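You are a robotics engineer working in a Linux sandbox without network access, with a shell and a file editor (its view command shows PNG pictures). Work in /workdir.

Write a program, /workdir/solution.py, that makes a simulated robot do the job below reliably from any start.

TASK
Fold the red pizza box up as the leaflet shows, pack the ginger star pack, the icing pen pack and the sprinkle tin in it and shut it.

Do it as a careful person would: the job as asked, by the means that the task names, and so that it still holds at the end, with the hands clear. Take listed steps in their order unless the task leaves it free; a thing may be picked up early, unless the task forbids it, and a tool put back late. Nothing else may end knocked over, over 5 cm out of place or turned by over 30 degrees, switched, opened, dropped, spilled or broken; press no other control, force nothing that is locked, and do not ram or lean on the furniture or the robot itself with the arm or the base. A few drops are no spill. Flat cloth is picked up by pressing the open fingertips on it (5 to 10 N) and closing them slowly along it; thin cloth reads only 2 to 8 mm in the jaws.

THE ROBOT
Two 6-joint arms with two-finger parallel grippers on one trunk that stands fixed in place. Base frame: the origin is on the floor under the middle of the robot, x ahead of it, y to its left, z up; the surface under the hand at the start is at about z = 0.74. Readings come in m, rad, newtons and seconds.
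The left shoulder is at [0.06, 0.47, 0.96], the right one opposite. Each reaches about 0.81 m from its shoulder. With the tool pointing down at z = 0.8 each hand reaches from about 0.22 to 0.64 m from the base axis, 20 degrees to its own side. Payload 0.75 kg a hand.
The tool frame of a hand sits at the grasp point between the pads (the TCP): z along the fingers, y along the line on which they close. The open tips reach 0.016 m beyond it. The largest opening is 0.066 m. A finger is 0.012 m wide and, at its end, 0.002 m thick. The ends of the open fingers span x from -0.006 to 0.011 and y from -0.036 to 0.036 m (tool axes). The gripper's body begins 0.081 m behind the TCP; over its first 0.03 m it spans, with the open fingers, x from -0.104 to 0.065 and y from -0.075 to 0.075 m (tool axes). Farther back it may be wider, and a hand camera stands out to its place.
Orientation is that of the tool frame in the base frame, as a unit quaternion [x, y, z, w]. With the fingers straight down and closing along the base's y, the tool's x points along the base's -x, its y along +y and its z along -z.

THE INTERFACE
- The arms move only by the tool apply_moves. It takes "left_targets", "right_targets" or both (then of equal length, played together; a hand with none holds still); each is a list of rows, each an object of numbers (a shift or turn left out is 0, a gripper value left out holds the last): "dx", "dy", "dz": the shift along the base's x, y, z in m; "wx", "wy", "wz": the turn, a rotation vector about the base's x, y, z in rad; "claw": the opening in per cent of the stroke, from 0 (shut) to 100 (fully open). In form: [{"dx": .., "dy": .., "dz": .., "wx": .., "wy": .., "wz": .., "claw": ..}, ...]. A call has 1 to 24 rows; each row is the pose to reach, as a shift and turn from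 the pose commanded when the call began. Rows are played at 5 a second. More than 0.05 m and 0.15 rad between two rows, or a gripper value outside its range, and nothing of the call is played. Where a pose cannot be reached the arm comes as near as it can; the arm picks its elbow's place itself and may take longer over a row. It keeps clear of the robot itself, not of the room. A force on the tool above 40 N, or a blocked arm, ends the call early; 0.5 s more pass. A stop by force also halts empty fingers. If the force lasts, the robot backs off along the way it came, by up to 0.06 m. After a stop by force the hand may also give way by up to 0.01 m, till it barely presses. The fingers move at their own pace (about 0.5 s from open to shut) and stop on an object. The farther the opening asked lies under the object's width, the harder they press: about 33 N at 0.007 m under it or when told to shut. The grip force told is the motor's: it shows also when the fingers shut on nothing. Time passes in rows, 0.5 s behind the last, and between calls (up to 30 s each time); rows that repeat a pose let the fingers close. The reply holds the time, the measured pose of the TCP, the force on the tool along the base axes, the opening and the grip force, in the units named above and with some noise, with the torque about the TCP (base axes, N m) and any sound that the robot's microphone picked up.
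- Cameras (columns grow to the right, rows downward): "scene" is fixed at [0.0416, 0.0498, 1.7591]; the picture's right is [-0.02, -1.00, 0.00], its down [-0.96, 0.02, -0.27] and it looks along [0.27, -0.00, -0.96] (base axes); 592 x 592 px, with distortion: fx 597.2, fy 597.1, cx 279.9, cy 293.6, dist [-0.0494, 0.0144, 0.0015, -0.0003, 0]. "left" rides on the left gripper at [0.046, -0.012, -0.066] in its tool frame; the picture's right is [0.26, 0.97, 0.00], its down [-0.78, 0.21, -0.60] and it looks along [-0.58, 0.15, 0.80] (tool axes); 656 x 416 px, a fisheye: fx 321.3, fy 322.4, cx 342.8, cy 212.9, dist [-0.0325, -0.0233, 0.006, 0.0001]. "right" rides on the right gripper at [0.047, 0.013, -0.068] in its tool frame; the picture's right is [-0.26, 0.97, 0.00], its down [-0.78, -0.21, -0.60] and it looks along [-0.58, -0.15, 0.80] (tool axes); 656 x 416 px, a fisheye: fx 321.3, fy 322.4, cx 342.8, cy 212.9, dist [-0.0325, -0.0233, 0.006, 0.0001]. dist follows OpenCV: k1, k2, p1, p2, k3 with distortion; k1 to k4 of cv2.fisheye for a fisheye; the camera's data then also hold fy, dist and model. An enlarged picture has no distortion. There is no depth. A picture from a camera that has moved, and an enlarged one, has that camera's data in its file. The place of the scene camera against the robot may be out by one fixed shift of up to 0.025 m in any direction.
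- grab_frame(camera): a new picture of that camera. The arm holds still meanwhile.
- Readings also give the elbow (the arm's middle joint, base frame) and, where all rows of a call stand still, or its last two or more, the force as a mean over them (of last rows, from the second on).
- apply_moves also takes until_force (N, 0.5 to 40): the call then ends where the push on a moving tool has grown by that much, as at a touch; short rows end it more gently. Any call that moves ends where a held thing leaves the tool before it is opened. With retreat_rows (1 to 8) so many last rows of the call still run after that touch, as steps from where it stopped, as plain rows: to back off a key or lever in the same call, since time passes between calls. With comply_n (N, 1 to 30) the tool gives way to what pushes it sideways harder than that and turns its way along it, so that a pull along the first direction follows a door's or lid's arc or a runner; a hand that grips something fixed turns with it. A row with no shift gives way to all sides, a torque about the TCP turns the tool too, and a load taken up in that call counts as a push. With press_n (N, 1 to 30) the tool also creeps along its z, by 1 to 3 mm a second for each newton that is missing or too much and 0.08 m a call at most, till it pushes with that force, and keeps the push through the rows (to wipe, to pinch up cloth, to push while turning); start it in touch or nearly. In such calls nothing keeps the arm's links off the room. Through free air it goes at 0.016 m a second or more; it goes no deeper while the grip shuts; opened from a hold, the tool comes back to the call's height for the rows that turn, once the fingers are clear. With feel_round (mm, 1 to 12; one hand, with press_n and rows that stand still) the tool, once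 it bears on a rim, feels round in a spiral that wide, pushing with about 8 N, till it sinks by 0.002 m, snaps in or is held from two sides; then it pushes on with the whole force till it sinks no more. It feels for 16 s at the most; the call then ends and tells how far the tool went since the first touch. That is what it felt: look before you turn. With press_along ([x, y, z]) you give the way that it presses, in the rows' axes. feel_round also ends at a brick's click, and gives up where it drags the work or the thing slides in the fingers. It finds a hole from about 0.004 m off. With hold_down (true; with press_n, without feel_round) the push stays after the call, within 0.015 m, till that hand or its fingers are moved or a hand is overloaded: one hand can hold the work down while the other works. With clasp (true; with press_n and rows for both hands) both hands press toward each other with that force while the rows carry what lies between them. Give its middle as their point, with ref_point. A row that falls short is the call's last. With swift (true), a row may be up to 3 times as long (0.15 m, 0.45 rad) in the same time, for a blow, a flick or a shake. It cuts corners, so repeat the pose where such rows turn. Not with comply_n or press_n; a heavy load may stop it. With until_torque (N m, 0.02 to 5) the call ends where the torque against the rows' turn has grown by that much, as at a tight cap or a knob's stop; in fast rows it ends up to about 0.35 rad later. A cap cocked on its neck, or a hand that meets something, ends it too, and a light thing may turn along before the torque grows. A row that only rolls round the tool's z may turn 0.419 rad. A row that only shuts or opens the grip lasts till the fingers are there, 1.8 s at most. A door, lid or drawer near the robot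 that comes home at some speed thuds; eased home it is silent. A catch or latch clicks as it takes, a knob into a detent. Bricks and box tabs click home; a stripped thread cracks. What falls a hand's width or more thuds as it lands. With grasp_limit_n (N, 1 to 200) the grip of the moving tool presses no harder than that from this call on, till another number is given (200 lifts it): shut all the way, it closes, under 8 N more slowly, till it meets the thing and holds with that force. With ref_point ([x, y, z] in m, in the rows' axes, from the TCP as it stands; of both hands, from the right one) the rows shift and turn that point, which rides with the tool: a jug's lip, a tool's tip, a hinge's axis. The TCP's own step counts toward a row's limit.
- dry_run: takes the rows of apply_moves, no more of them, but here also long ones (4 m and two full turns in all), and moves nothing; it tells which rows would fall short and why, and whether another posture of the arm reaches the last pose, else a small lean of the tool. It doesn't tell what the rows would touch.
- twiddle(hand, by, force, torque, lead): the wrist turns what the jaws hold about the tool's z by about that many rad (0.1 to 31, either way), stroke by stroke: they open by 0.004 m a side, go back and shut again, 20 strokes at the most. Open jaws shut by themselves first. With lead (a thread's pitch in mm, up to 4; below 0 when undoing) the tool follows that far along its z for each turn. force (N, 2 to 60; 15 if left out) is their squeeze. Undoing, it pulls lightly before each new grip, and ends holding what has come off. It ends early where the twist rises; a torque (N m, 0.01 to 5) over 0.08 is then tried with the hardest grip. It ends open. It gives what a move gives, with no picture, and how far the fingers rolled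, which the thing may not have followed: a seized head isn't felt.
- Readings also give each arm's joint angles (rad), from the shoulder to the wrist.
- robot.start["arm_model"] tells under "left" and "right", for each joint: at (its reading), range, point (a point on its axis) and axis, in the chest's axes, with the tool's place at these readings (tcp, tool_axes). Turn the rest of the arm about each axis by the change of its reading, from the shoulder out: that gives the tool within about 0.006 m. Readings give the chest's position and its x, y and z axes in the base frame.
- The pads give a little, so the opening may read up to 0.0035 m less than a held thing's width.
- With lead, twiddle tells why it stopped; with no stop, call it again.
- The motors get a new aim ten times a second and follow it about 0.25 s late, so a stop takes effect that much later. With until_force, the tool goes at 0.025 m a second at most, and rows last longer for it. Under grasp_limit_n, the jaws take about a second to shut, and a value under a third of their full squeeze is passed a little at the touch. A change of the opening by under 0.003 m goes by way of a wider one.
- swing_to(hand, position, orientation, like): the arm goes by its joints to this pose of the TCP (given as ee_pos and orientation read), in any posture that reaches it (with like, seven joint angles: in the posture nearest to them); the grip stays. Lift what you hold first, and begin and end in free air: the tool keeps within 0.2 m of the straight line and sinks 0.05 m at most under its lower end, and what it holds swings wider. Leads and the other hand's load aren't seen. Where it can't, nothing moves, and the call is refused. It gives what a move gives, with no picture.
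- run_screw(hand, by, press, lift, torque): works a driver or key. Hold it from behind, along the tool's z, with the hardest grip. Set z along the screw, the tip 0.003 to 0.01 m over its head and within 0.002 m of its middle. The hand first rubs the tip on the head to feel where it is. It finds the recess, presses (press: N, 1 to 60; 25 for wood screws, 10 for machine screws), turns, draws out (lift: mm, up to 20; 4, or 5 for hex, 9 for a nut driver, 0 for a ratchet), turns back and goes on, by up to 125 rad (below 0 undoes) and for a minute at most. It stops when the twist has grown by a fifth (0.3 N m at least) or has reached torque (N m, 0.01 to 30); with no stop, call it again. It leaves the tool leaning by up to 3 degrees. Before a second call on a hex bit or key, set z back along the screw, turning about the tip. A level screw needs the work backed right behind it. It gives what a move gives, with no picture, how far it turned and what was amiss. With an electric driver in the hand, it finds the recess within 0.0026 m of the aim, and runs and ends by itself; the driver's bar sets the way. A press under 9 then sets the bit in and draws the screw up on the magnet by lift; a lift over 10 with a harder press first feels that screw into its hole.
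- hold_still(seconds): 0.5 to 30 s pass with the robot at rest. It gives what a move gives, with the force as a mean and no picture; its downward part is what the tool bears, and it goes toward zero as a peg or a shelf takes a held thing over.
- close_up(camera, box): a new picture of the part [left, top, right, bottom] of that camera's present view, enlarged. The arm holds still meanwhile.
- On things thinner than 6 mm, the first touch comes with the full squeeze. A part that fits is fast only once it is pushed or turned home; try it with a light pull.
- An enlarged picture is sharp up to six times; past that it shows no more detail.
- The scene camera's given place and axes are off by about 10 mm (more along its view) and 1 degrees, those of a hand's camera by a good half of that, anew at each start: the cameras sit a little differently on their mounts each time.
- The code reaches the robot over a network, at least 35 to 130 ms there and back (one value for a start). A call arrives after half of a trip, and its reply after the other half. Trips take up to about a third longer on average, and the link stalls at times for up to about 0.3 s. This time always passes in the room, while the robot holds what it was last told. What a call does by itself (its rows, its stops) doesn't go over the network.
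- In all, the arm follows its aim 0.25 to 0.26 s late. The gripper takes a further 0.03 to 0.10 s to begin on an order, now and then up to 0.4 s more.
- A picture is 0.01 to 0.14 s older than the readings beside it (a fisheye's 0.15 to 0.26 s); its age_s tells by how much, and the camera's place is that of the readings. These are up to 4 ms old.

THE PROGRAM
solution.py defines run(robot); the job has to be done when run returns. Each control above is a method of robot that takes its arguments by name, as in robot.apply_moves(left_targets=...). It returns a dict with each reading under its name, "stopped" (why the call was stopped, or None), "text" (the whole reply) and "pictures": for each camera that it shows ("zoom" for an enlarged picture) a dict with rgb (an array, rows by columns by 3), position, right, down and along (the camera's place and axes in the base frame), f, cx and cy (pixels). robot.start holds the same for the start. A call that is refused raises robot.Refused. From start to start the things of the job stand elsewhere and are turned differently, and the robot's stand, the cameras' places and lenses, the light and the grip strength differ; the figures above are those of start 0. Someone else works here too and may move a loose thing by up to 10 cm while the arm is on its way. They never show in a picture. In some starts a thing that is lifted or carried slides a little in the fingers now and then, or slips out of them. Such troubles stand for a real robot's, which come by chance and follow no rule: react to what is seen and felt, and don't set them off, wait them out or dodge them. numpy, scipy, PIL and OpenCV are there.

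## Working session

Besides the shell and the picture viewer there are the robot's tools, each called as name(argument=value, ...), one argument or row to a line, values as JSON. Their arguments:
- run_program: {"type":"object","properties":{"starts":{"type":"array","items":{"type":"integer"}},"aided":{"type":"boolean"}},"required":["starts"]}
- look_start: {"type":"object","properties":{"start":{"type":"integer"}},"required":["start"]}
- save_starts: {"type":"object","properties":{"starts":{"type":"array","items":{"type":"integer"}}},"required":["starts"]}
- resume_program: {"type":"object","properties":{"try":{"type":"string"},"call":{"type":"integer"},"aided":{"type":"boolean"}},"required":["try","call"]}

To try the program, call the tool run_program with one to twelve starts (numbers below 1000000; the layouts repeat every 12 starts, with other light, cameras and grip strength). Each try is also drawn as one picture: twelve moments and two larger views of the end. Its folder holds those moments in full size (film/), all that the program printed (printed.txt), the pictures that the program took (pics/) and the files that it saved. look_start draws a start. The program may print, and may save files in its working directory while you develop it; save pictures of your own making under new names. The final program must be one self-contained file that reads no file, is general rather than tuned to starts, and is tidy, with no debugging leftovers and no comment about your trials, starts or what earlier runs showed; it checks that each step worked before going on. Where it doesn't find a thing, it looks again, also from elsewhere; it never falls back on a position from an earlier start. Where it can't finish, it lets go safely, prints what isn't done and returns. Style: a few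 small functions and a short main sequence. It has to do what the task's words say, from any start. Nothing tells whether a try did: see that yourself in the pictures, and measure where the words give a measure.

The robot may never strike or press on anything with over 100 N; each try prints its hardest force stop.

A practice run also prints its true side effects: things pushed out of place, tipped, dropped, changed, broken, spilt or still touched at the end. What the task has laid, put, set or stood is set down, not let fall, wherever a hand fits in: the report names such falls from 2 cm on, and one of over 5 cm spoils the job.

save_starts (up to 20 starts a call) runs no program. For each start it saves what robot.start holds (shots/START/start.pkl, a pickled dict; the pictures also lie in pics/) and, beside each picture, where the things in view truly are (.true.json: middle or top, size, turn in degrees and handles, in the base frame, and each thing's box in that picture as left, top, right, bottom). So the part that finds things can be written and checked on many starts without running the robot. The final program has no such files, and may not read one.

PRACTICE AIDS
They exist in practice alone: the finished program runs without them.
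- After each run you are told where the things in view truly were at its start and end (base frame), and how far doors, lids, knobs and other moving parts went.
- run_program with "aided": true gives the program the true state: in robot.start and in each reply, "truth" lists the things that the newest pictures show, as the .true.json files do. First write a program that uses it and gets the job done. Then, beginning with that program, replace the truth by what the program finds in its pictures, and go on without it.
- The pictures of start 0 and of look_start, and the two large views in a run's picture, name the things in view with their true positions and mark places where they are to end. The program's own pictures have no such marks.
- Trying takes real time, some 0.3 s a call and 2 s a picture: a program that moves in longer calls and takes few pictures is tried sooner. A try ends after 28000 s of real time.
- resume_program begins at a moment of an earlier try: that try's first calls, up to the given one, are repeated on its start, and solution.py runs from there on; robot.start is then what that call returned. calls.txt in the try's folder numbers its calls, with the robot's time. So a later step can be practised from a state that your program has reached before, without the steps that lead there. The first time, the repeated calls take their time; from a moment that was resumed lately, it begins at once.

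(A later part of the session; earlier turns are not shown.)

```bash
cd /workdir; for s in 9 10 5; do echo "=== $s"; cat runs/043_start$s/log.txt | cut -c1-190; done
```

```text
=== 9
began 00:22:32
dragged | 406 -110 4.1   
 c0 b8 w60 G7, c0 b7 w59 G12, l17 b1 w50 G0, => side- t=41/30 r+1 c=0.8 | 430 -108 4.7  side-=17 
dragged | 402 -122 5.9   
 c17 b9 w57 G1, c17 b9 w57 G12,  STOP right stopped in row 20 (right hand): the force on the tool passed its limit at 40 N (the readings are from after th []
 l22 b5 w58 G0, => side- t=68/51 r+1 c=0.9 | 418 -117 6.3  side-=22 
 c22 b9 w56 G3, c22 b8 w54 G6, l75 b8 w47 G0, => side- t=87/78 r+1 c=0.9 | 436 -114 7.1  side-=36 
dragged | 404 -122 8.4   
 147108 b19 w28 G0, => side- t=116/116 r+1 c=0.9 | 413 -119 8.9  side-=56 
carried | 403 -117 10.1  side-=46 
 152110 b26 w33 G0, => side- t=144/144 r+1 c=0.8 | 411 -115 10.4  side-=60 
carried | 406 -115 9.1  side-=46 
 152113 b29 w33 G0, => side- t=172/185 r+1 c=0.8 | 409 -115 9.3  side-=63 
carried | 422 -116 -0.8   
 c0 b6 w59 G6, c0 b6 w59 G13, l51 b8 w55 G1, => side+ t=216/248 r+1 c=0.6 | 407 -113 -2.1  side+=16 
 c16 b8 w57 G2, c16 b6 w55 G6, l63 b6 w51 G6, => side+ t=236/280 r+1 c=0.8 | 403 -108 -3.8  side+=29 
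 c29 b9 w53 G5, l79 b9 w46 G0, => side+ t=254/309 r+1 c=0.8 | 397 -107 -5.6  side+=37 
 149106 b15 w29 G0, => side+ t=273/339 r+1 c=0.9 | 388 -107 -5.6  side+=55 
carried | 402 -105 -6.6  side+=43 
 149113 b23 w29 G0, => side+ t=318/391 r+1 c=0.9 | 399 -104 -6.6  side+=60 
 [stroke right 0.9] [hold 1.1]  begun | 399 -104 -6.6  side+=101 | r 84 -2 40 / -2 40 e[-2 -2 -6] G23 F[10  6 -3]
  insist 11 | 388 -101 -10.8  ear+-=-13 side+=143 ear++=-13 | r 66 -4 20 / -4 20 e[14 -6  0] G22 F[10  0 12]
  insist 16 | 387 -101 -11.1  ear+-=-16 side+=144 ear++=-16 | r 67 -4 19 / -4 19 e[13 -7 -2] G23 F[10 -2 16]
  insist 20 | 387 -101 -11.1  ear+-=-20 ear++=-20 | r 66 -5 19 / -5 19 e[13 -7 -2] G22 F[11 -2 19]
  insist 22 | 386 -101 -11.6  ear+-=-24 side+=147 ear++=-24 | r 66 -4 18 / -4 18 e[12 -8 -3] G22 F[11 -2 20]
  swept | 386 -101 -11.6   | r 66 -4 18 / -4 18 e[12 -8 -3] G22 F[11 -2 20]
side t=361/439 | 386 -99 -11.6  ear+-=-9 side+=85 ear++=-9 
carried | 404 -120 -0.1   
 [stroke right 1.1] [hold 0.9]  begun | 404 -120 -0.1  side-=98 | r -80 24 45 / 24 45 e[ 3 -1 -1] G25 F[-7 -6  1]
  insist 11 | 408 -118 0.4  ear--=-29 side-=150 ear-+=-29 | r -42 23 26 / 23 26 e[2 0 7] G25 F[-11  -9  24]
  insist 17 | 408 -118 0.4  ear--=-41 side-=153 ear-+=-41 | r -41 23 24 / 23 24 e[3 0 5] G25 F[-10  -7  26]
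  insist 21 | 408 -118 0.4  ear--=-60 side-=158 ear-+=-59 | r -39 23 20 / 23 20 e[5 0 1] G26 F[-10  -3  22]
  swept | 408 -118 0.4   | r -39 23 20 / 23 20 e[5 0 1] G26 F[-10  -3  22]
side t=429/501 | 406 -116 0.9  ear--=-33 side-=90 ear-+=-33 
carried | 399 -19 -0.1   
 [stroke right 0.9] [hold 1.2]  begun | 399 -19 -0.1  ear+-=108 side+=81 | r 43 -77 24 / -76 24 e[ 1 -3 -1] G0 F[-6 -6  2]
  swept | 399 -19 -0.1  ear+-=166 side+=87 | r 71 -48 22 / -48 22 e[ 2 -4  0] G0 F[-7 -7  2]
ear t=506/573 | 398 -18 -0.1  ear+-=90 side+=83 
 [stroke right 1.1] [hold 1.1]  begun | 397 -18 -0.1  ear--=111 | r -36 -80 21 / -80 21 e[ 1 -3  0] G0 F[-5 -7  2]
  swept | 397 -17 0.1  ear--=164 | r -66 -45 21 / -44 21 e[0 0 0] G1 F[-3 -5  2]
ear t=553/616 | 395 -16 0.4  ear--=89 side-=86 
 [stroke left 0.9] [hold 1.1]  begun | 395 -16 0.4  ear++=115 | l 43 72 26 / 72 26 e[1 0 0] G0 F[-5  6  2]
  swept | 394 -16 0.4  side+=86 ear++=168 | l 73 44 24 / 44 24 e[3 0 1] G1 F[-5  6  1]
ear t=599/652 | 394 -17 0.4  side+=82 ear++=91 
 [stroke left 0.9] [hold 1.2]  STOP left stopped in row 3 (left hand): the force on the tool passed its limit at 47 N (the readings are from after the  []
ear t=623/672 | 393 -17 0.9  ear-+=-34 
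 [stroke left 0.9] [hold 0.9]  begun | 393 -17 1.1  side-=90 ear-+=116 | l -40 77 24 / 77 24 e[ 1  1 -1] G0 F[-4  6  2]
  swept | 393 -18 1.1  ear-+=168 | l -70 44 22 / 44 22 e[-1 -1 -1] G0 F[-3  5  3]
ear t=667/724 | 392 -18 1.4  side-=84 ear-+=91 
 [front 1.1]  tilted | 390 -19 1.4 10 side-=81 | r -79 -2 66 / -2 66 e[ 0 -3 -4] G33 F[ 0  0 -4]
  under | 390 -19 1.4 10  | l 2 182 6 / 135 52 e[ 0  0 -1] G0 F[-2  4  2]
  propped | 392 -17 1.4 2 side-=88 inner=2 top=2 front=3 | r -56 -3 80 / -4 81 e[ 1 -2 -4] G0 F[ 0  0 -3]
 [hold 0.5]  front | 392 -19 1.4  inner=6 top=8 front=40 | l 2 151 67 / 105 114 e[ 1  4 -3] G0 F[ 0  3 -5]
  front | 392 -19 1.4  front=88 | l 2 82 93 / 35 139 e[2 2 0] G0 F[-4  5  2]
  front | 392 -19 1.4  inner=12 ear-+=102 top=54 front=91 ear++=98 | l 0 55 71 / 8 118 e[ 0  1 -3] G0 F[-4  8  5]
  front | 392 -19 1.4  inner=10 ear-+=91 | l -5 48 76 / 48 76 e[-5 -4  0] G26 F[ 0 -1  6]
  front | 392 -19 1.4  top=55 | l -4 49 74 / 49 74 e[-4 -2 -1] G26 F[-4  5  3]
  front | 392 -19 1.4  top=107 front=32 side+=85 ear++=87 | l -5 48 75 / 102 50 e[-4 -4  0] G0 F[ 4 -5  1]
  front | 393 -22 0.9  inner=1 ear-+=134 top=118 front=38 side+=89 ear++=131 | l -3 54 91 / 96 50 e[-1 -1 16] G0 F[-10  16  29]
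  front | 393 -22 0.4  ear-+=142 top=116 front=42 ear++=140 | l -2 54 82 / 92 51 e[0 0 7] G0 F[-5 11 10]
  front | 393 -22 0.4   | l -1 52 72 / 91 51 e[1 0 6] G0 F[-7 11 20]
  front | 393 -22 0.4  ear++=142 | l -1 50 61 / 91 50 e[1 0 6] G1 F[-6  9 17]
  front | 393 -22 0.4   | l -1 51 52 / 91 50 e[1 0 6] G2 F[-6  9 15]
  front | 393 -22 0.4  ear-+=145 | l -1 53 50 / 91 50 e[ 1  0 13] G5 F[-9 14 23]
  front | 394 -22 0.4  ear-+=151 front=44 ear++=149 | l -2 58 50 / 90 50 e[ 1 -2 21] G6 F[-4  6 29]
  front | 394 -22 0.4  side-=78 inner=9 ear-+=147 top=143 front=42 side+=76 ear++=145 | l -3 64 31 / 88 31 e[ 1 -3  6] G1 F[ 1 -1  6]
  front | 394 -22 0.4  ear-+=142 top=151 front=37 ear++=141 | l -3 71 25 / 87 25 e[ 0 -4  3] G0 F[ 3 -5  2]
  front | 394 -22 0.4  ear-+=140 top=152 front=34 ear++=138 | l -4 76 23 / 85 23 e[-1 -6  3] G0 F[ 5 -7  0]
  front | 394 -22 0.4  inner=7 | l -5 82 23 / 82 23 e[-1 -5  3] G26 F[ 4 -4 -2]
  front | 393 -22 0.4  side-=76 ear-+=124 top=158 front=19 ear++=123 | l -5 89 17 / 89 17 e[-2  2 -3] G26 F[0 0 5]
  opened | 393 -22 0.4  inner=8 ear-+=116 front=12 side+=74 ear++=115 | l -6 104 16 / 78 16 e[-3  4 -4] G1 F[ 0  0 -2]
front t=757/831 | 391 -24 0.4  ear--=89 side-=76 back=0 inner=2 wing-=0 ear-+=91 lid=-0 top=92 front=32 ear+-=90 side+=74 wing+=0 ear++=91 flap=0 
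=== 10
began 00:22:32
dragged | 406 -124 4.9   
 c0 b6 w59 G4, c0 b4 w57 G8, c0 b4 w56 G12, l47 b3 w52 G6, => side- t=40/30 r+1 c=0.9 | 423 -120 6.5  side-=20 
 c20 b8 w56 G1, c20 b8 w55 G9, l65 b0 w46 G0, => side- t=66/52 r+1 c=0.9 | 449 -117 6.9  side-=32 
dragged | 402 -123 8.9   
 146108 b16 w27 G0, => side- t=92/85 r+1 c=0.9 | 411 -121 9.7  side-=57 
carried | 406 -120 10.2  side-=47 
 154112 b28 w34 G0, => side- t=120/120 r+1 c=0.8 | 412 -120 10.5  side-=61 
carried | 433 -117 0.5  side-=59 
 c0 b6 w59 G4, c0 b4 w58 G11, l50 b7 w54 G2, => side+ t=165/176 r+1 c=0.4 | 432 -112 -2.1  side+=21 
carried | 434 -121 -1.1  side-=56 
 c21 b6 w56 G2, c21 b6 w54 G6, l73 b8 w48 G0, => side+ t=217/248 r+1 c=0.5 | 430 -117 -2.5  side+=35 
carried | 408 -114 -0.1  side-=46 
 148110 b17 w27 G0, => side+ t=265/312 r+1 c=0.7 | 402 -116 -0.3  side+=58 
 [stroke right 1.0] [hold 0.8]  begun | 402 -115 -0.5  side+=106 | r 83 -55 34 / -55 34 e[ -5  -9 -13] G19 F[ 8  4 -3]
  insist 11 | 401 -115 -1.1  side+=160 ear++=-72 ear+-=-72 | r 54 -54 16 / -55 16 e[12 -9 -2] G18 F[13  3 14]
  swept | 401 -115 -1.1   | r 54 -54 16 / -55 16 e[12 -9 -2] G18 F[13  3 14]
side t=310/378 | 399 -112 -1.3  side+=86 ear++=-35 ear+-=-35 
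 [stroke right -0.6] [hold 0.9]  STOP right stopped in row 5 (right hand): the force on the tool passed its limit at 40 N (the readings are from after the []
side t=337/403 | 399 -112 -1.3  side-=47 
 [stroke right -0.6] [hold 0.9]  STOP right stopped in row 5 (right hand): the force on the tool passed its limit at 46 N (the readings are from after the []
side t=360/429 | 399 -113 -1.1  side-=47 
 [stroke right -0.6] [hold 0.9]  STOP right stopped in row 5 (right hand): the force on the tool passed its limit at 60 N (the readings are from after the []
side t=382/450 | 399 -112 -1.1  side-=47 
carried | 396 -16 0.5   
 [stroke right 0.8] [hold 1.2]  STOP right stopped in row 2 (right hand): the force on the tool passed its limit at 45 N (the readings are from after the []
ear t=438/498 | 399 -15 2.9  side+=82 ear++=-38 ear+-=-30 
 [stroke right 0.8] [hold 1.2]  STOP right stopped in row 2 (right hand): the force on the tool passed its limit at 42 N (the readings are from after the []
ear t=463/524 | 406 -15 5.7  ear++=-36 ear+-=-29 
 [stroke right 0.6] [hold 1.2]  STOP right stopped in row 2 (right hand): the force on the tool passed its limit at 42 N (the readings are from after the []
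ear t=485/548 | 414 -14 8.9  side+=80 ear+-=-27 
carried | 404 -19 0.5  side+=87 
 [stroke right 1.0] [hold 1.2]  begun | 404 -19 0.1   | r -41 -78 23 / -77 23 e[ 0 -1 -3] G0 F[-5 -4  1]
  swept | 404 -19 -0.1   | r -70 -45 19 / -45 19 e[-1 -1 -3] G0 F[-3 -5  2]
ear t=564/610 | 404 -18 -0.1  ear--=-2 
 [stroke right 0.9] [hold 1.2]  begun | 403 -18 -0.1  side-=44 | r -39 -75 27 / -75 27 e[0 1 2] G0 F[-4 -4  2]
  swept | 403 -18 -0.1   | r -68 -42 23 / -42 23 e[1 1 0] G0 F[-3 -6  2]
ear t=605/641 | 401 -16 0.5  ear--=-1 
 [stroke right 0.9] [hold 1.2]  begun | 402 -18 -0.1   | r -45 -76 24 / -76 24 e[-4 -2 -1] G0 F[-4 -5  2]
  swept | 402 -18 -0.1   | r -72 -42 20 / -42 21 e[-3  0 -2] G0 F[-3 -5  2]
ear t=648/677 | 401 -17 -0.1  ear--=-2 
 [stroke left 0.6] [hold 1.1]  STOP left stopped in row 2 (left hand): the force on the tool passed its limit at 40 N (the readings are from after the  []
ear t=677/707 | 401 -17 0.1  side+=81 ear++=-29 
 [stroke left 0.6] [hold 1.1]  begun | 405 -19 -2.3  side+=83 ear++=106 | l 37 76 27 / 75 27 e[1 1 2] G0 F[-6  6  2]
  swept | 405 -19 -2.5  side+=91 ear++=165 | l 69 51 26 / 52 26 e[6 3 4] G1 F[-2  2  1]
ear t=722/755 | 403 -21 -2.5  side+=87 ear++=89 
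 [stroke left 1.2] [hold 1.0]  begun | 403 -21 -2.5  ear-+=-2 | l -49 72 24 / 71 24 e[-7 -2 -1] G0 F[-5  6  1]
  swept | 403 -21 -2.5   | l -76 43 19 / 43 19 e[-6 -1 -3] G0 F[-4  5  2]
ear t=765/804 | 402 -21 -2.3  ear-+=-2 
 [stroke left 1.2] [hold 1.0]  begun | 402 -21 -2.3  side-=40 | l -43 74 23 / 74 22 e[-1  1 -3] G0 F[-6  6  2]
  swept | 402 -21 -2.3   | l -70 44 20 / 44 20 e[-1  0 -3] G0 F[-4  5  2]
ear t=809/847 | 400 -23 -2.3  ear-+=-1 
 [stroke left 1.2] [hold 1.0]  begun | 400 -23 -2.3   | l -43 75 21 / 75 21 e[-1  2 -4] G0 F[-5  6  1]
  swept | 400 -24 -2.3   | l -70 46 19 / 46 19 e[ 0  1 -4] G0 F[-4  6  2]
ear t=854/888 | 398 -25 -2.3  ear-+=-1 
 [front 0.9]  tilted | 398 -25 -2.5 9 side+=80 | r 82 -41 63 / -41 63 e[-1 -2 -7] G24 F[ 1  0 -4]
  under | 398 -25 -2.5 9  | l 2 189 6 / 144 50 e[ 3  8 -2] G0 F[-3  6 22]
  propped | 399 -25 -2.5 1 front=3 side+=87 | r 107 -42 77 / -42 77 e[ 1 -2 -7] G0 F[ 0  0 -4]
 [hold 0.9]  front | 398 -27 -2.5  front=25 top=9 inner=8 | l -14 163 47 / 114 91 e[-13  13 -25] G1 F[ 0  3 -5]
  front | 398 -27 -2.5  front=82 top=5 inner=3 | l -12 95 71 / 46 116 e[-11  13 -22] G1 F[-6  7  1]
  front | 401 -30 -2.5  front=100 top=12 side+=78 inner=2 ear++=156 ear+-=-24 | l -13 74 61 / 26 106 e[ -8  16 -14] G0 F[-10  18  18]
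  front | 403 -33 -3.1  front=105 top=6 side+=72 inner=-3 ear+-=-15 | l -11 68 67 / 41 94 e[-5 -4  5] G24 F[ 2  0 25]
  front | 403 -33 -2.7  inner=-0 ear++=155 | l -10 43 89 / 62 80 e[-5 -6  9] G24 F[-4  6 22]
  front | 403 -33 -2.7  front=56 top=-1 ear++=90 | l -23 62 56 / 117 32 e[-17   4 -19] G0 F[ 2 -2  0]
  front | 403 -33 -2.7  front=53 | l -24 66 50 / 111 11 e[-19   8 -24] G0 F[-2  4  8]
  front | 403 -33 -2.7  front=55 | l -26 66 46 / 105 17 e[-21   8 -29] G0 F[ 0  2 -4]
  front | 403 -33 -2.7  front=57 top=1 | l -25 67 34 / 108 16 e[-20  12 -30] G0 F[-8  9  8]
  front | 403 -33 -2.7  front=63 top=6 inner=6 | l -24 64 28 / 105 20 e[-18  11 -26] G0 F[-7  9  9]
  front | 403 -33 -2.7  front=74 | l -24 60 23 / 100 23 e[-18   6 -22] G1 F[-6  9  9]
  front | 403 -33 -2.7  front=78 inner=4 | l -23 61 22 / 97 24 e[-17   2 -14] G1 F[-7 10 16]
  front | 403 -33 -2.7  front=82 top=3 side+=73 inner=2 | l -22 60 24 / 92 25 e[-16  -3  -6] G6 F[ 0 -3 19]
  front | 403 -33 -2.7   | l -21 65 25 / 91 25 e[-15  -4   0] G5 F[ 0 -3 19]
  front | 403 -33 -2.7   | l -21 68 24 / 92 25 e[-15  -7   3] G21 F[ 0 -3 17]
  front | 403 -33 -3.1  front=78 | l -22 71 24 / 96 24 e[-15  -7   3] G21 F[ 0 -3 16]
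  front | 403 -33 -3.1  front=76 top=5 inner=5 | l -21 73 23 / 98 23 e[-15  -5   3] G21 F[-3  1 16]
  front | 403 -33 -3.1  front=69 top=10 inner=7 | l -21 79 21 / 104 22 e[-15   1   1] G21 F[-8  7 29]
  opened | 403 -34 -3.3  front=64 top=14 inner=9 | l -22 110 19 / 84 18 e[-14   5  -2] G3 F[-7  6 16]
front t=945/978 | 399 -44 -3.3  side-=40 front=56 ear-+=-1 back=-0 ear--=-1 top=6 side+=77 inner=5 ear++=89 ear+-=-16 lid=-0 wing-=0 wing+=0 flap=0 
=== 5
began 00:22:32
dragged | 403 -118 -19.2   
 c0 b5 w60 G0, c0 b5 w58 G2, c0 b4 w56 G7, l12 b4 w50 G0, => side- t=39/29 r-1 c=0.9 | 414 -122 -18.4  side-=12 
 c12 b9 w60 G3, c12 b7 w58 G6, l12 b8 w52 G0, => side- t=61/43 r-1 c=1.0 | 429 -129 -18.7  side-=12 
dragged | 403 -120 -17.2   
 c12 b9 w60 G5, l55 b6 w55 G1, => side- t=99/85 r-1 c=0.9 | 422 -124 -17.4  side-=25 
 c25 b9 w55 G5, l65 b0 w46 G0, => side- t=121/114 r-1 c=1.0 | 452 -133 -17.7  side-=35 
dragged | 404 -120 -14.8   
 149107 b18 w29 G0, => side- t=158/155 r-1 c=0.8 | 415 -123 -15.4  side-=56 
carried | 410 -122 -14.6  side-=45 
 152112 b27 w32 G0, => side- t=186/195 r-1 c=0.8 | 415 -123 -14.5  side-=62 
carried | 426 -115 -1.3   
 c0 b6 w60 G5, c0 b6 w58 G9, l4 b6 w51 G0, => side+ t=220/250 r+1 c=0.6 | 425 -112 -1.5  side+=4 
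carried | 433 -121 -0.5  side-=58 
 c4 b7 w61 G2, c4 b5 w58 G3, c4 b4 w56 G8, l20 b2 w50 G0, => side+ t=270/317 r+1 c=0.5 | 424 -116 -2.7  side+=20 
 c20 b9 w56 G4, l73 b10 w49 G5, => side+ t=290/348 r+1 c=0.6 | 419 -112 -5.3  side+=28 
 c28 b10 w53 G5, l86 b11 w42 G0, => side+ t=310/378 r+1 c=0.7 | 416 -111 -5.7  side+=42 
 151112 b25 w30 G0, => side+ t=326/395 r+1 c=0.8 | 413 -111 -5.5  side+=59 
 [stroke right 0.8] [hold 0.9]  begun | 413 -111 -5.7  side+=102 | r 83 -2 39 / -2 39 e[-4 -3 -7] G19 F[10  5 -5]
  insist 11 | 407 -110 -7.7  side+=144 ear+-=-17 ear++=-17 | r 61 -5 23 / -5 23 e[14 -7  2] G19 F[11  0 12]
  insist 17 | 407 -110 -7.5  side+=146 ear+-=-21 ear++=-21 | r 60 -6 22 / -6 22 e[13 -8  1] G19 F[11 -1 18]
  insist 23 | 406 -109 -7.7  side+=148 ear+-=-27 ear++=-27 | r 60 -7 21 / -7 21 e[12 -8  0] G19 F[14 -1 22]
  insist 26 | 405 -109 -8.5  side+=150 ear+-=-32 ear++=-32 | r 60 -6 20 / -6 20 e[10 -8 -1] G20 F[13 -1 23]
  swept | 405 -109 -8.5   | r 60 -6 20 / -6 20 e[10 -8 -1] G20 F[13 -1 23]
side t=373/450 | 404 -107 -8.5  side+=86 ear+-=-14 ear++=-14 
carried | 407 -119 -0.3   
 [stroke right 0.8] [hold 0.9]  begun | 407 -119 -0.3  side-=97 | r -85 23 45 / 23 45 e[ 2 -2 -1] G20 F[-6 -6  1]
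  STOP right stopped in row 13 (right hand): the force on the tool passed its limit at 40 N (the readings are from after th []
  swept | 410 -118 0.5  side-=142 ear--=-13 ear-+=-13 | r -50 25 33 / 24 33 e[0 0 0] G1 F[0 2 4]
side t=435/507 | 454 -119 -3.5  side-=76 ear--=-1 ear-+=-1 
carried | 406 -119 -0.1   
 [stroke right 1.2] [hold 0.9]  begun | 406 -119 -0.1  side-=109 | r -74 23 46 / 23 46 e[ 3 -2 -1] G19 F[-6 -5  1]
  STOP right stopped in row 14 (right hand): the force on the tool passed its limit at 42 N (the readings are from after th []
  swept | 419 -113 1.7  side-=142 ear--=-16 ear-+=-16 | r -52 20 31 / 20 31 e[0 0 0] G0 F[1 1 4]
side t=498/567 | 433 -111 1.7  side-=81 ear--=-4 ear-+=-4 
carried | 405 -118 0.9   
 [stroke right 1.2] [hold 0.9]  begun | 406 -119 0.7  side-=113 | r -70 24 47 / 24 47 e[ 4 -2  1] G20 F[-5 -6  2]
  STOP right stopped in row 13 (right hand): the force on the tool passed its limit at 40 N (the readings are from after th []
  swept | 414 -114 2.5  side-=142 ear--=-17 ear-+=-17 | r -52 21 32 / 21 32 e[0 0 0] G0 F[0 1 3]
side t=557/612 | 437 -110 1.3  side-=83 ear--=-5 ear-+=-5 
carried | 400 -19 0.3   
 [stroke right 0.9] [hold 1.2]  begun | 400 -20 0.0  side+=83 ear+-=111 | r 44 -75 22 / -75 22 e[ 2 -3 -2] G0 F[-6 -6  2]
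  swept | 400 -20 0.1  side+=86 ear+-=167 | r 72 -44 22 / -44 21 e[ 2 -2 -1] G1 F[-7 -8  2]
ear t=630/668 | 399 -19 0.3  side+=82 ear+-=89 
 [stroke right 1.0] [hold 1.2]  begun | 399 -19 0.3  side-=87 ear--=114 | r -40 -78 25 / -78 25 e[ 1 -2  0] G0 F[-4 -6  2]
  swept | 406 0 -8.5  side-=92 ear--=104 | r -62 -87 18 / -89 18 e[  5 -13  -4] G3 F[-12 -22  10]
ear t=673/721 | 402 -2 -8.7  side-=82 ear--=58 
carried | 401 -21 0.0   
 [stroke right 1.2] [hold 0.8]  begun | 402 -23 -0.3  ear--=114 | r -40 -77 25 / -77 25 e[ 2 -2 -1] G0 F[-5 -6  2]
  swept | 395 -8 -14.8  side-=92 ear--=108 | r -43 -82 19 / -86 19 e[  3 -11  -4] G2 F[ -8 -17   8]
ear t=730/776 | 394 -9 -14.8  side-=81 ear--=62 
carried | 400 -20 -0.3  side-=83 
 [stroke right 1.2] [hold 1.2]  begun | 400 -20 -0.3  ear--=114 | r -40 -77 25 / -77 25 e[ 1 -1  0] G0 F[-5 -6  1]
  swept | 407 -2 -10.3  side-=92 ear--=105 | r -61 -87 18 / -90 18 e[  4 -13  -4] G4 F[-10 -22  10]
ear t=790/842 | 402 -5 -10.5  side-=83 ear--=63 
 c0 b6 w51 G3, c0 b5 w50 G8, l1 b8 w43 G0, => wing+ t=817/867 r+1 c=0.9 | 396 -2 -10.5  wing+=1 
carried | 402 -19 0.5   
 c1 b8 w52 G5, c1 b7 w51 G10, l20 b13 w38 G0, => wing+ t=870/910 r+1 c=0.8 | 403 -14 -2.5  wing+=20 
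 c20 b11 w50 G4, l28 b11 w38 G0, => wing+ t=888/925 r+1 c=0.9 | 395 -11 -5.5  wing+=28 
 c28 b12 w48 G6, l91 b15 w35 G0, => wing+ t=906/943 r+1 c=0.9 | 390 -8 -6.3  wing+=46 
 167158 b32 w12 G0,  STOP right stopped in row 2 (right hand): the force on the tool passed its limit at 40 N (the readings are from after the []
 => wing+ t=922/958 r+1 c=0.9 | 384 -5 -7.5  wing+=84 
carried | 401 -20 0.3   
 c1 b9 w54 G10, l21 b9 w46 G0, => wing- t=972/994 r+1 c=0.9 | 417 -15 2.5  wing-=21 
 c20 b10 w50 G7, l62 b10 w42 G7, => wing- t=990/1010 r+1 c=1.1 | 439 -11 4.5  wing-=33 
carried | 399 -19 0.7   
 160143 b26 w14 G0, => wing- t=1025/1037 r+1 c=0.9 | 408 -17 2.5  wing-=76 
 167160 b32 w12 G0, => wing- t=1043/1051 r+1 c=1.0 | 417 -16 2.5  wing-=84 
 c1 b7 w51 G5, c1 b7 w51 G16, l18 b-1 w39 G0, => flap t=1073/1074 r+1 c=1.2 | 420 8 1.5  flap=18 
carried | 403 -17 1.3   
 c18 b9 w50 G6, l72 b9 w43 G0, => flap t=1115/1101 r+1 c=1.2 | 405 -1 0.5  flap=34 
 160144 b25 w15 G0, => flap t=1134/1114 r+1 c=1.2 | 405 9 0.5  flap=73 
carried | 402 -19 0.5   
 167150 b33 w17 G0, => flap t=1174/1140 r+1 c=1.2 | 402 -13 0.5  flap=80 
 [push 1.2] [hold 1.0] [lift 1.2]  lifted | 402 -13 0.5 3 side-=79 front=3 lid=17 | r 2 -232 172 / -234 173 e[ 2 -5  0] G26 F[-5 -7  1]
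  released | 402 -13 0.5  front=-0 lid=-0 | r 1 -276 135 / -306 139 e[ 1 -1 -1] G0 F[-1  0 -4]
  lid | 402 -13 0.5  lid=4 | r -1 -284 35 / -238 82 e[-1  0 -1] G0 F[ 4  0 -4]
  lid | 402 -13 0.5 4 front=4 lid=12 side+=84 | r -1 -243 123 / -196 170 e[-1 -1 -2] G1 F[ 0 -1 -3]
  lid | 402 -13 0.5 3 side-=72 lid=16 | r 0 -173 180 / -126 226 e[ 0 -2 -2] G1 F[-6 -3 -1]
  lid | 402 -13 0.5 3  | r 0 -84 199 / -38 246 e[ 0 -2 -1] G0 F[-6 -5 -1]
  lid | 402 -13 0.5 3 lid=25 | r 2 -16 182 / 31 229 e[ 2 -2  1] G0 F[-5 -7 -1]
  lid | 402 -13 0.3  ear--=102 back=92 front=-0 lid=50 ear+-=111 | r 2 -32 110 / -75 63 e[ 2 11 22] G0 F[-1  1 18]
 [tuck 1.2]  tuck | 403 -13 0.5  side-=80 lid=56 ear+-=96 | l -1 64 134 / 36 162 e[0 0 0] G0 F[-4  5  1]
  tuck | 403 -13 0.5  back=90 flap=108 | l 0 56 127 / 28 155 e[1 3 0] G1 F[-6  7  3]
  tuck | 403 -13 0.3  side-=83 ear--=99 back=89 lid=66 flap=105 | l 0 63 109 / 44 128 e[2 2 0] G0 F[0 0 2]
  tuck | 403 -13 0.3  lid=73 ear+-=95 flap=98 | l 1 69 93 / 50 112 e[2 2 0] G0 F[0 0 3]
  tuck | 404 -14 0.3  lid=75 wing+=86 flap=96 | l -1 73 82 / 54 101 e[2 1 2] G0 F[0 0 4]
  tuck | 404 -14 0.3  ear--=101 wing-=87 lid=83 ear+-=97 flap=90 | l -0 78 59 / 58 78 e[2 1 2] G1 F[1 0 5]
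  tuck | 403 -14 0.3  lid=85 wing+=87 flap=81 | l -2 57 80 / 83 80 e[ 0 -1  1] G0 F[-6  7  0]
  tuck | 403 -15 0.3  ear--=99 lid=94 | l -3 64 50 / 90 51 e[-2  3 -5] G0 F[ 1 -2  8]
end t=1251/1217 | 398 -43 0.5  side-=82 ear--=99 ear-+=-4 back=89 wing-=84 front=-0 top=0 lid=53 inner=0 side+=87 ear+-=97 ear++=-13 wing+=84 flap=81 
```

run_program(
  starts=[9,10,5],
  aided=true,
)

```text
start 9: the program ran to its end; ended at 676 s after 334 calls; force stops 0; side effects: none; picture: runs/044_start9/film.png
truly, at the start (base frame, m): red pizza box middle [0.419, 0.004, 0.741], turned -177.0 degrees; ginger star pack middle [0.592, 0.305, 0.753], turned -8.0 degrees; red pizza box inside top [0.419, 0.002, 0.743], turned -177.0 degrees; icing pen pack middle [0.437, 0.298, 0.75], turned -64.0 degrees; sprinkle tin middle [0.333, 0.263, 0.753], turned -107.0 degrees; red pizza box right back ear middle [0.317, -0.115, 0.741], turned to 0.0 degrees (shut 90.0, open 0.0); red pizza box right side middle [0.311, -0.002, 0.741], turned to -0.0 degrees (shut 90.0, open 0.0); red pizza box back wall middle [0.425, -0.109, 0.741], turned to -0.0 degrees (shut 90.0, open 0.0); red pizza box inner wall middle [0.409, 0.176, 0.741], turned to -0.0 degrees (shut 90.0, open 0.0); red pizza box right lid wing middle [0.334, -0.226, 0.741], turned to 0.0 degrees (shut 90.0, open 0.0); red pizza box right front ear middle [0.305, 0.11, 0.741], turned to -0.0 degrees (shut 90.0, open 0.0); red pizza box lid middle [0.431, -0.217, 0.741], turned to 0.0 degrees (shut 90.0, open 0.0); red pizza box wall top middle [0.411, 0.147, 0.741], turned to -0.0 degrees (shut 90.0, open 0.0); red pizza box front wall middle [0.412, 0.117, 0.741], turned to -0.0 degrees (shut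 90.0, open 0.0); red pizza box left back ear middle [0.533, -0.103, 0.741], turned to 0.0 degrees (shut 90.0, open 0.0); red pizza box left side middle [0.527, 0.01, 0.741], turned to -0.0 degrees (shut 90.0, open 0.0)
truly, at the end (base frame, m): red pizza box middle [0.389, -0.034, 0.741], turned -179.0 degrees; ginger star pack middle [0.592, 0.305, 0.753], turned -8.0 degrees; red pizza box inside top [0.389, -0.035, 0.743], turned -179.0 degrees; icing pen pack middle [0.437, 0.298, 0.75], turned -64.0 degrees; sprinkle tin middle [0.333, 0.263, 0.753], turned -107.0 degrees; red pizza box lid flap middle [0.392, -0.358, 0.742], turned to 0.0 degrees (shut 90.0, open 0.0); red pizza box right lid wing middle [0.294, -0.259, 0.742], turned to 0.3 degrees (shut 90.0, open 0.0); red pizza box lid middle [0.391, -0.255, 0.741], turned to -0.0 degrees (shut 90.0, open 0.0); red pizza box left lid wing middle [0.489, -0.257, 0.742], turned to 0.1 degrees (shut 90.0, open 0.0); red pizza box right back ear middle [0.337, -0.118, 0.769], turned to 87.6 degrees (shut 90.0, open 0.0); red pizza box back wall middle [0.39, -0.147, 0.741], turned to 0.0 degrees (shut 90.0, open 0.0); red pizza box wall top middle [0.388, 0.085, 0.786], turned to 55.5 degrees (shut 90.0, open 0.0); red pizza box left back ear middle [0.444, -0.117, 0.77], turned to 89.2 degrees (shut 90.0, open 0.0); red pizza box inner wall middle [0.388, 0.063, 0.805], turned to 35.4 degrees (shut 90.0, open 0.0); red pizza box front wall middle [0.388, 0.07, 0.762], turned to 51.6 degrees (shut 90.0, open 0.0); red pizza box right front ear middle [0.335, 0.049, 0.769], turned to 89.3 degrees (shut 90.0, open 0.0)
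truly, parts that move: red pizza box right back ear turns from 90 (shut) to 0 (open) degrees: 0 at the start, -28.8 to 163.9 on the way, 87.6 at the end; red pizza box right side turns from 90 (shut) to 0 (open) degrees: -0 at the start, -0 to 149.1 on the way, 88.2 at the end; red pizza box back wall turns from 90 (shut) to 0 (open) degrees: -0 at the start, -0.5 to 1.1 on the way, 0 at the end; red pizza box inner wall turns from 90 (shut) to 0 (open) degrees: -0 at the start, -0.1 to 67.5 on the way, 35.4 at the end; red pizza box right lid wing turns from 90 (shut) to 0 (open) degrees: 0 at the start, 0 to 0.3 on the way, 0.3 at the end; red pizza box right front ear turns from 90 (shut) to 0 (open) degrees: -0 at the start, -28.6 to 166.8 on the way, 89.3 at the end; red pizza box lid turns from 90 (shut) to 0 (open) degrees: 0 at the start, -0.3 to 0.5 on the way, -0 at the end; red pizza box wall top turns from 90 (shut) to 0 (open) degrees: -0 at the start, -0.1 to 98.3 on the way, 55.5 at the end

start 10: the program ran to its end; ended at 644 s after 306 calls; force stops 0; side effects: none; picture: runs/044_start10/film.png
truly, at the start (base frame, m): red pizza box middle [0.398, -0.049, 0.741], turned -174.0 degrees; ginger star pack middle [0.539, 0.25, 0.753], turned 175.0 degrees; red pizza box inside top [0.398, -0.05, 0.743], turned -174.0 degrees; icing pen pack middle [0.408, 0.267, 0.75], turned -91.0 degrees; sprinkle tin middle [0.32, 0.227, 0.753], turned 15.0 degrees; red pizza box right side middle [0.291, -0.06, 0.741], turned to -0.0 degrees (shut 90.0, open 0.0); red pizza box front wall middle [0.387, 0.064, 0.741], turned to -0.0 degrees (shut 90.0, open 0.0); red pizza box right front ear middle [0.279, 0.052, 0.741], turned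 to -0.0 degrees (shut 90.0, open 0.0); red pizza box back wall middle [0.41, -0.161, 0.741], turned to -0.0 degrees (shut 90.0, open 0.0); red pizza box right back ear middle [0.302, -0.172, 0.741], turned to 0.0 degrees (shut 90.0, open 0.0); red pizza box wall top middle [0.384, 0.094, 0.741], turned to -0.0 degrees (shut 90.0, open 0.0); red pizza box left side middle [0.506, -0.038, 0.741], turned to -0.0 degrees (shut 90.0, open 0.0); red pizza box inner wall middle [0.381, 0.123, 0.741], turned to -0.0 degrees (shut 90.0, open 0.0); red pizza box left front ear middle [0.494, 0.074, 0.741], turned to -0.0 degrees (shut 90.0, open 0.0); red pizza box left back ear middle [0.517, -0.15, 0.741], turned to 0.0 degrees (shut 90.0, open 0.0); red pizza box lid middle [0.421, -0.269, 0.741], turned to 0.0 degrees (shut 90.0, open 0.0)
truly, at the end (base frame, m): red pizza box middle [0.396, -0.042, 0.741], turned 179.0 degrees; ginger star pack middle [0.539, 0.25, 0.753], turned 175.0 degrees; red pizza box inside top [0.396, -0.044, 0.743], turned 179.0 degrees; icing pen pack middle [0.408, 0.267, 0.75], turned -91.0 degrees; sprinkle tin middle [0.32, 0.227, 0.753], turned 15.0 degrees; red pizza box lid flap middle [0.39, -0.366, 0.742], turned to 0.0 degrees (shut 90.0, open 0.0); red pizza box right lid wing middle [0.295, -0.265, 0.742], turned to 0.4 degrees (shut 90.0, open 0.0); red pizza box lid middle [0.392, -0.263, 0.742], turned to -0.0 degrees (shut 90.0, open 0.0); red pizza box left lid wing middle [0.49, -0.268, 0.742], turned to 0.2 degrees (shut 90.0, open 0.0); red pizza box right back ear middle [0.341, -0.125, 0.77], turned to 88.3 degrees (shut 90.0, open 0.0); red pizza box back wall middle [0.394, -0.155, 0.742], turned to 0.0 degrees (shut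 90.0, open 0.0); red pizza box left back ear middle [0.449, -0.127, 0.77], turned to 88.8 degrees (shut 90.0, open 0.0); red pizza box wall top middle [0.398, 0.077, 0.786], turned to 56.1 degrees (shut 90.0, open 0.0); red pizza box inner wall middle [0.398, 0.055, 0.805], turned to 35.0 degrees (shut 90.0, open 0.0); red pizza box front wall middle [0.398, 0.061, 0.762], turned to 51.4 degrees (shut 90.0, open 0.0); red pizza box right side middle [0.313, -0.04, 0.768], turned to 86.8 degrees (shut 90.0, open 0.0)
truly, parts that move: red pizza box right side turns from 90 (shut) to 0 (open) degrees: -0 at the start, -0 to 144.6 on the way, 86.8 at the end; red pizza box front wall turns from 90 (shut) to 0 (open) degrees: -0 at the start, -0 to 90.8 on the way, 51.4 at the end; red pizza box right front ear turns from 90 (shut) to 0 (open) degrees: -0 at the start, -23.5 to 168.8 on the way, 89.2 at the end; red pizza box back wall turns from 90 (shut) to 0 (open) degrees: -0 at the start, -0.2 to 0.9 on the way, 0 at the end; red pizza box right back ear turns from 90 (shut) to 0 (open) degrees: 0 at the start, -23.5 to 165.6 on the way, 88.3 at the end; red pizza box wall top turns from 90 (shut) to 0 (open) degrees: -0 at the start, -0.1 to 98.2 on the way, 56.1 at the end; red pizza box left side turns from 90 (shut) to 0 (open) degrees: -0 at the start, -0 to 143.3 on the way, 86 at the end; red pizza box inner wall turns from 90 (shut) to 0 (open) degrees: -0 at the start, -0.1 to 64.8 on the way, 35 at the end

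start 5: the program ran to its end; ended at 1225 s after 520 calls; force stops 1, the hardest at 40 N; side effects: none; picture: runs/044_start5/film.png
truly, at the start (base frame, m): red pizza box middle [0.438, -0.076, 0.741], turned 159.0 degrees; ginger star pack middle [0.558, 0.371, 0.753], turned 36.0 degrees; red pizza box inside top [0.437, -0.078, 0.743], turned 159.0 degrees; icing pen pack middle [0.328, 0.369, 0.75], turned 20.0 degrees; sprinkle tin middle [0.514, 0.26, 0.753], turned -82.0 degrees; red pizza box right side middle [0.337, -0.038, 0.741], turned to -0.0 degrees (shut 90.0, open 0.0); red pizza box right back ear middle [0.297, -0.144, 0.741], turned to 0.0 degrees (shut 90.0, open 0.0); red pizza box right front ear middle [0.376, 0.067, 0.741], turned to -0.0 degrees (shut 90.0, open 0.0); red pizza box back wall middle [0.398, -0.182, 0.741], turned to -0.0 degrees (shut 90.0, open 0.0); red pizza box right lid wing middle [0.268, -0.252, 0.741], turned to 0.0 degrees (shut 90.0, open 0.0); red pizza box front wall middle [0.478, 0.03, 0.741], turned to -0.0 degrees (shut 90.0, open 0.0); red pizza box wall top middle [0.488, 0.058, 0.741], turned to -0.0 degrees (shut 90.0, open 0.0); red pizza box lid middle [0.36, -0.283, 0.741], turned to 0.0 degrees (shut 90.0, open 0.0); red pizza box inner wall middle [0.498, 0.085, 0.741], turned to -0.0 degrees (shut 90.0, open 0.0); red pizza box left side middle [0.539, -0.114, 0.741], turned to -0.0 degrees (shut 90.0, open 0.0); red pizza box left back ear middle [0.5, -0.22, 0.741], turned to 0.0 degrees (shut 90.0, open 0.0)
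truly, at the end (base frame, m): red pizza box middle [0.388, -0.038, 0.741], turned 180.0 degrees; ginger star pack middle [0.558, 0.371, 0.753], turned 36.0 degrees; red pizza box inside top [0.388, -0.04, 0.743], turned 180.0 degrees; icing pen pack middle [0.328, 0.369, 0.75], turned 20.0 degrees; sprinkle tin middle [0.514, 0.26, 0.753], turned -82.0 degrees; red pizza box lid flap middle [0.387, -0.362, 0.742], turned to 0.0 degrees (shut 90.0, open 0.0); red pizza box right lid wing middle [0.29, -0.262, 0.742], turned to 0.2 degrees (shut 90.0, open 0.0); red pizza box lid middle [0.387, -0.259, 0.741], turned to -0.0 degrees (shut 90.0, open 0.0); red pizza box left lid wing middle [0.485, -0.263, 0.742], turned to 0.2 degrees (shut 90.0, open 0.0); red pizza box right back ear middle [0.334, -0.122, 0.77], turned to 88.2 degrees (shut 90.0, open 0.0); red pizza box back wall middle [0.388, -0.151, 0.741], turned to -0.0 degrees (shut 90.0, open 0.0); red pizza box left back ear middle [0.441, -0.122, 0.769], turned to 88.9 degrees (shut 90.0, open 0.0); red pizza box wall top middle [0.389, 0.081, 0.786], turned to 55.7 degrees (shut 90.0, open 0.0); red pizza box inner wall middle [0.389, 0.059, 0.806], turned to 34.8 degrees (shut 90.0, open 0.0); red pizza box front wall middle [0.389, 0.065, 0.762], turned to 51.6 degrees (shut 90.0, open 0.0); red pizza box right front ear middle [0.335, 0.046, 0.77], turned to 89.2 degrees (shut 90.0, open 0.0)
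truly, parts that move: red pizza box right side turns from 90 (shut) to 0 (open) degrees: -0 at the start, -0 to 148.3 on the way, 87 at the end; red pizza box right back ear turns from 90 (shut) to 0 (open) degrees: 0 at the start, -26 to 165.5 on the way, 88.2 at the end; red pizza box right front ear turns from 90 (shut) to 0 (open) degrees: -0 at the start, -25.9 to 169.2 on the way, 89.2 at the end; red pizza box back wall turns from 90 (shut) to 0 (open) degrees: -0 at the start, -0.3 to 1.1 on the way, -0 at the end; red pizza box right lid wing turns from 90 (shut) to 0 (open) degrees: 0 at the start, 0 to 0.2 on the way, 0.2 at the end; red pizza box front wall turns from 90 (shut) to 0 (open) degrees: -0 at the start, -0.1 to 90.9 on the way, 51.6 at the end; red pizza box wall top turns from 90 (shut) to 0 (open) degrees: -0 at the start, -0.2 to 96.9 on the way, 55.7 at the end; red pizza box lid turns from 90 (shut) to 0 (open) degrees: 0 at the start, -0.3 to 0.3 on the way, -0 at the end
```

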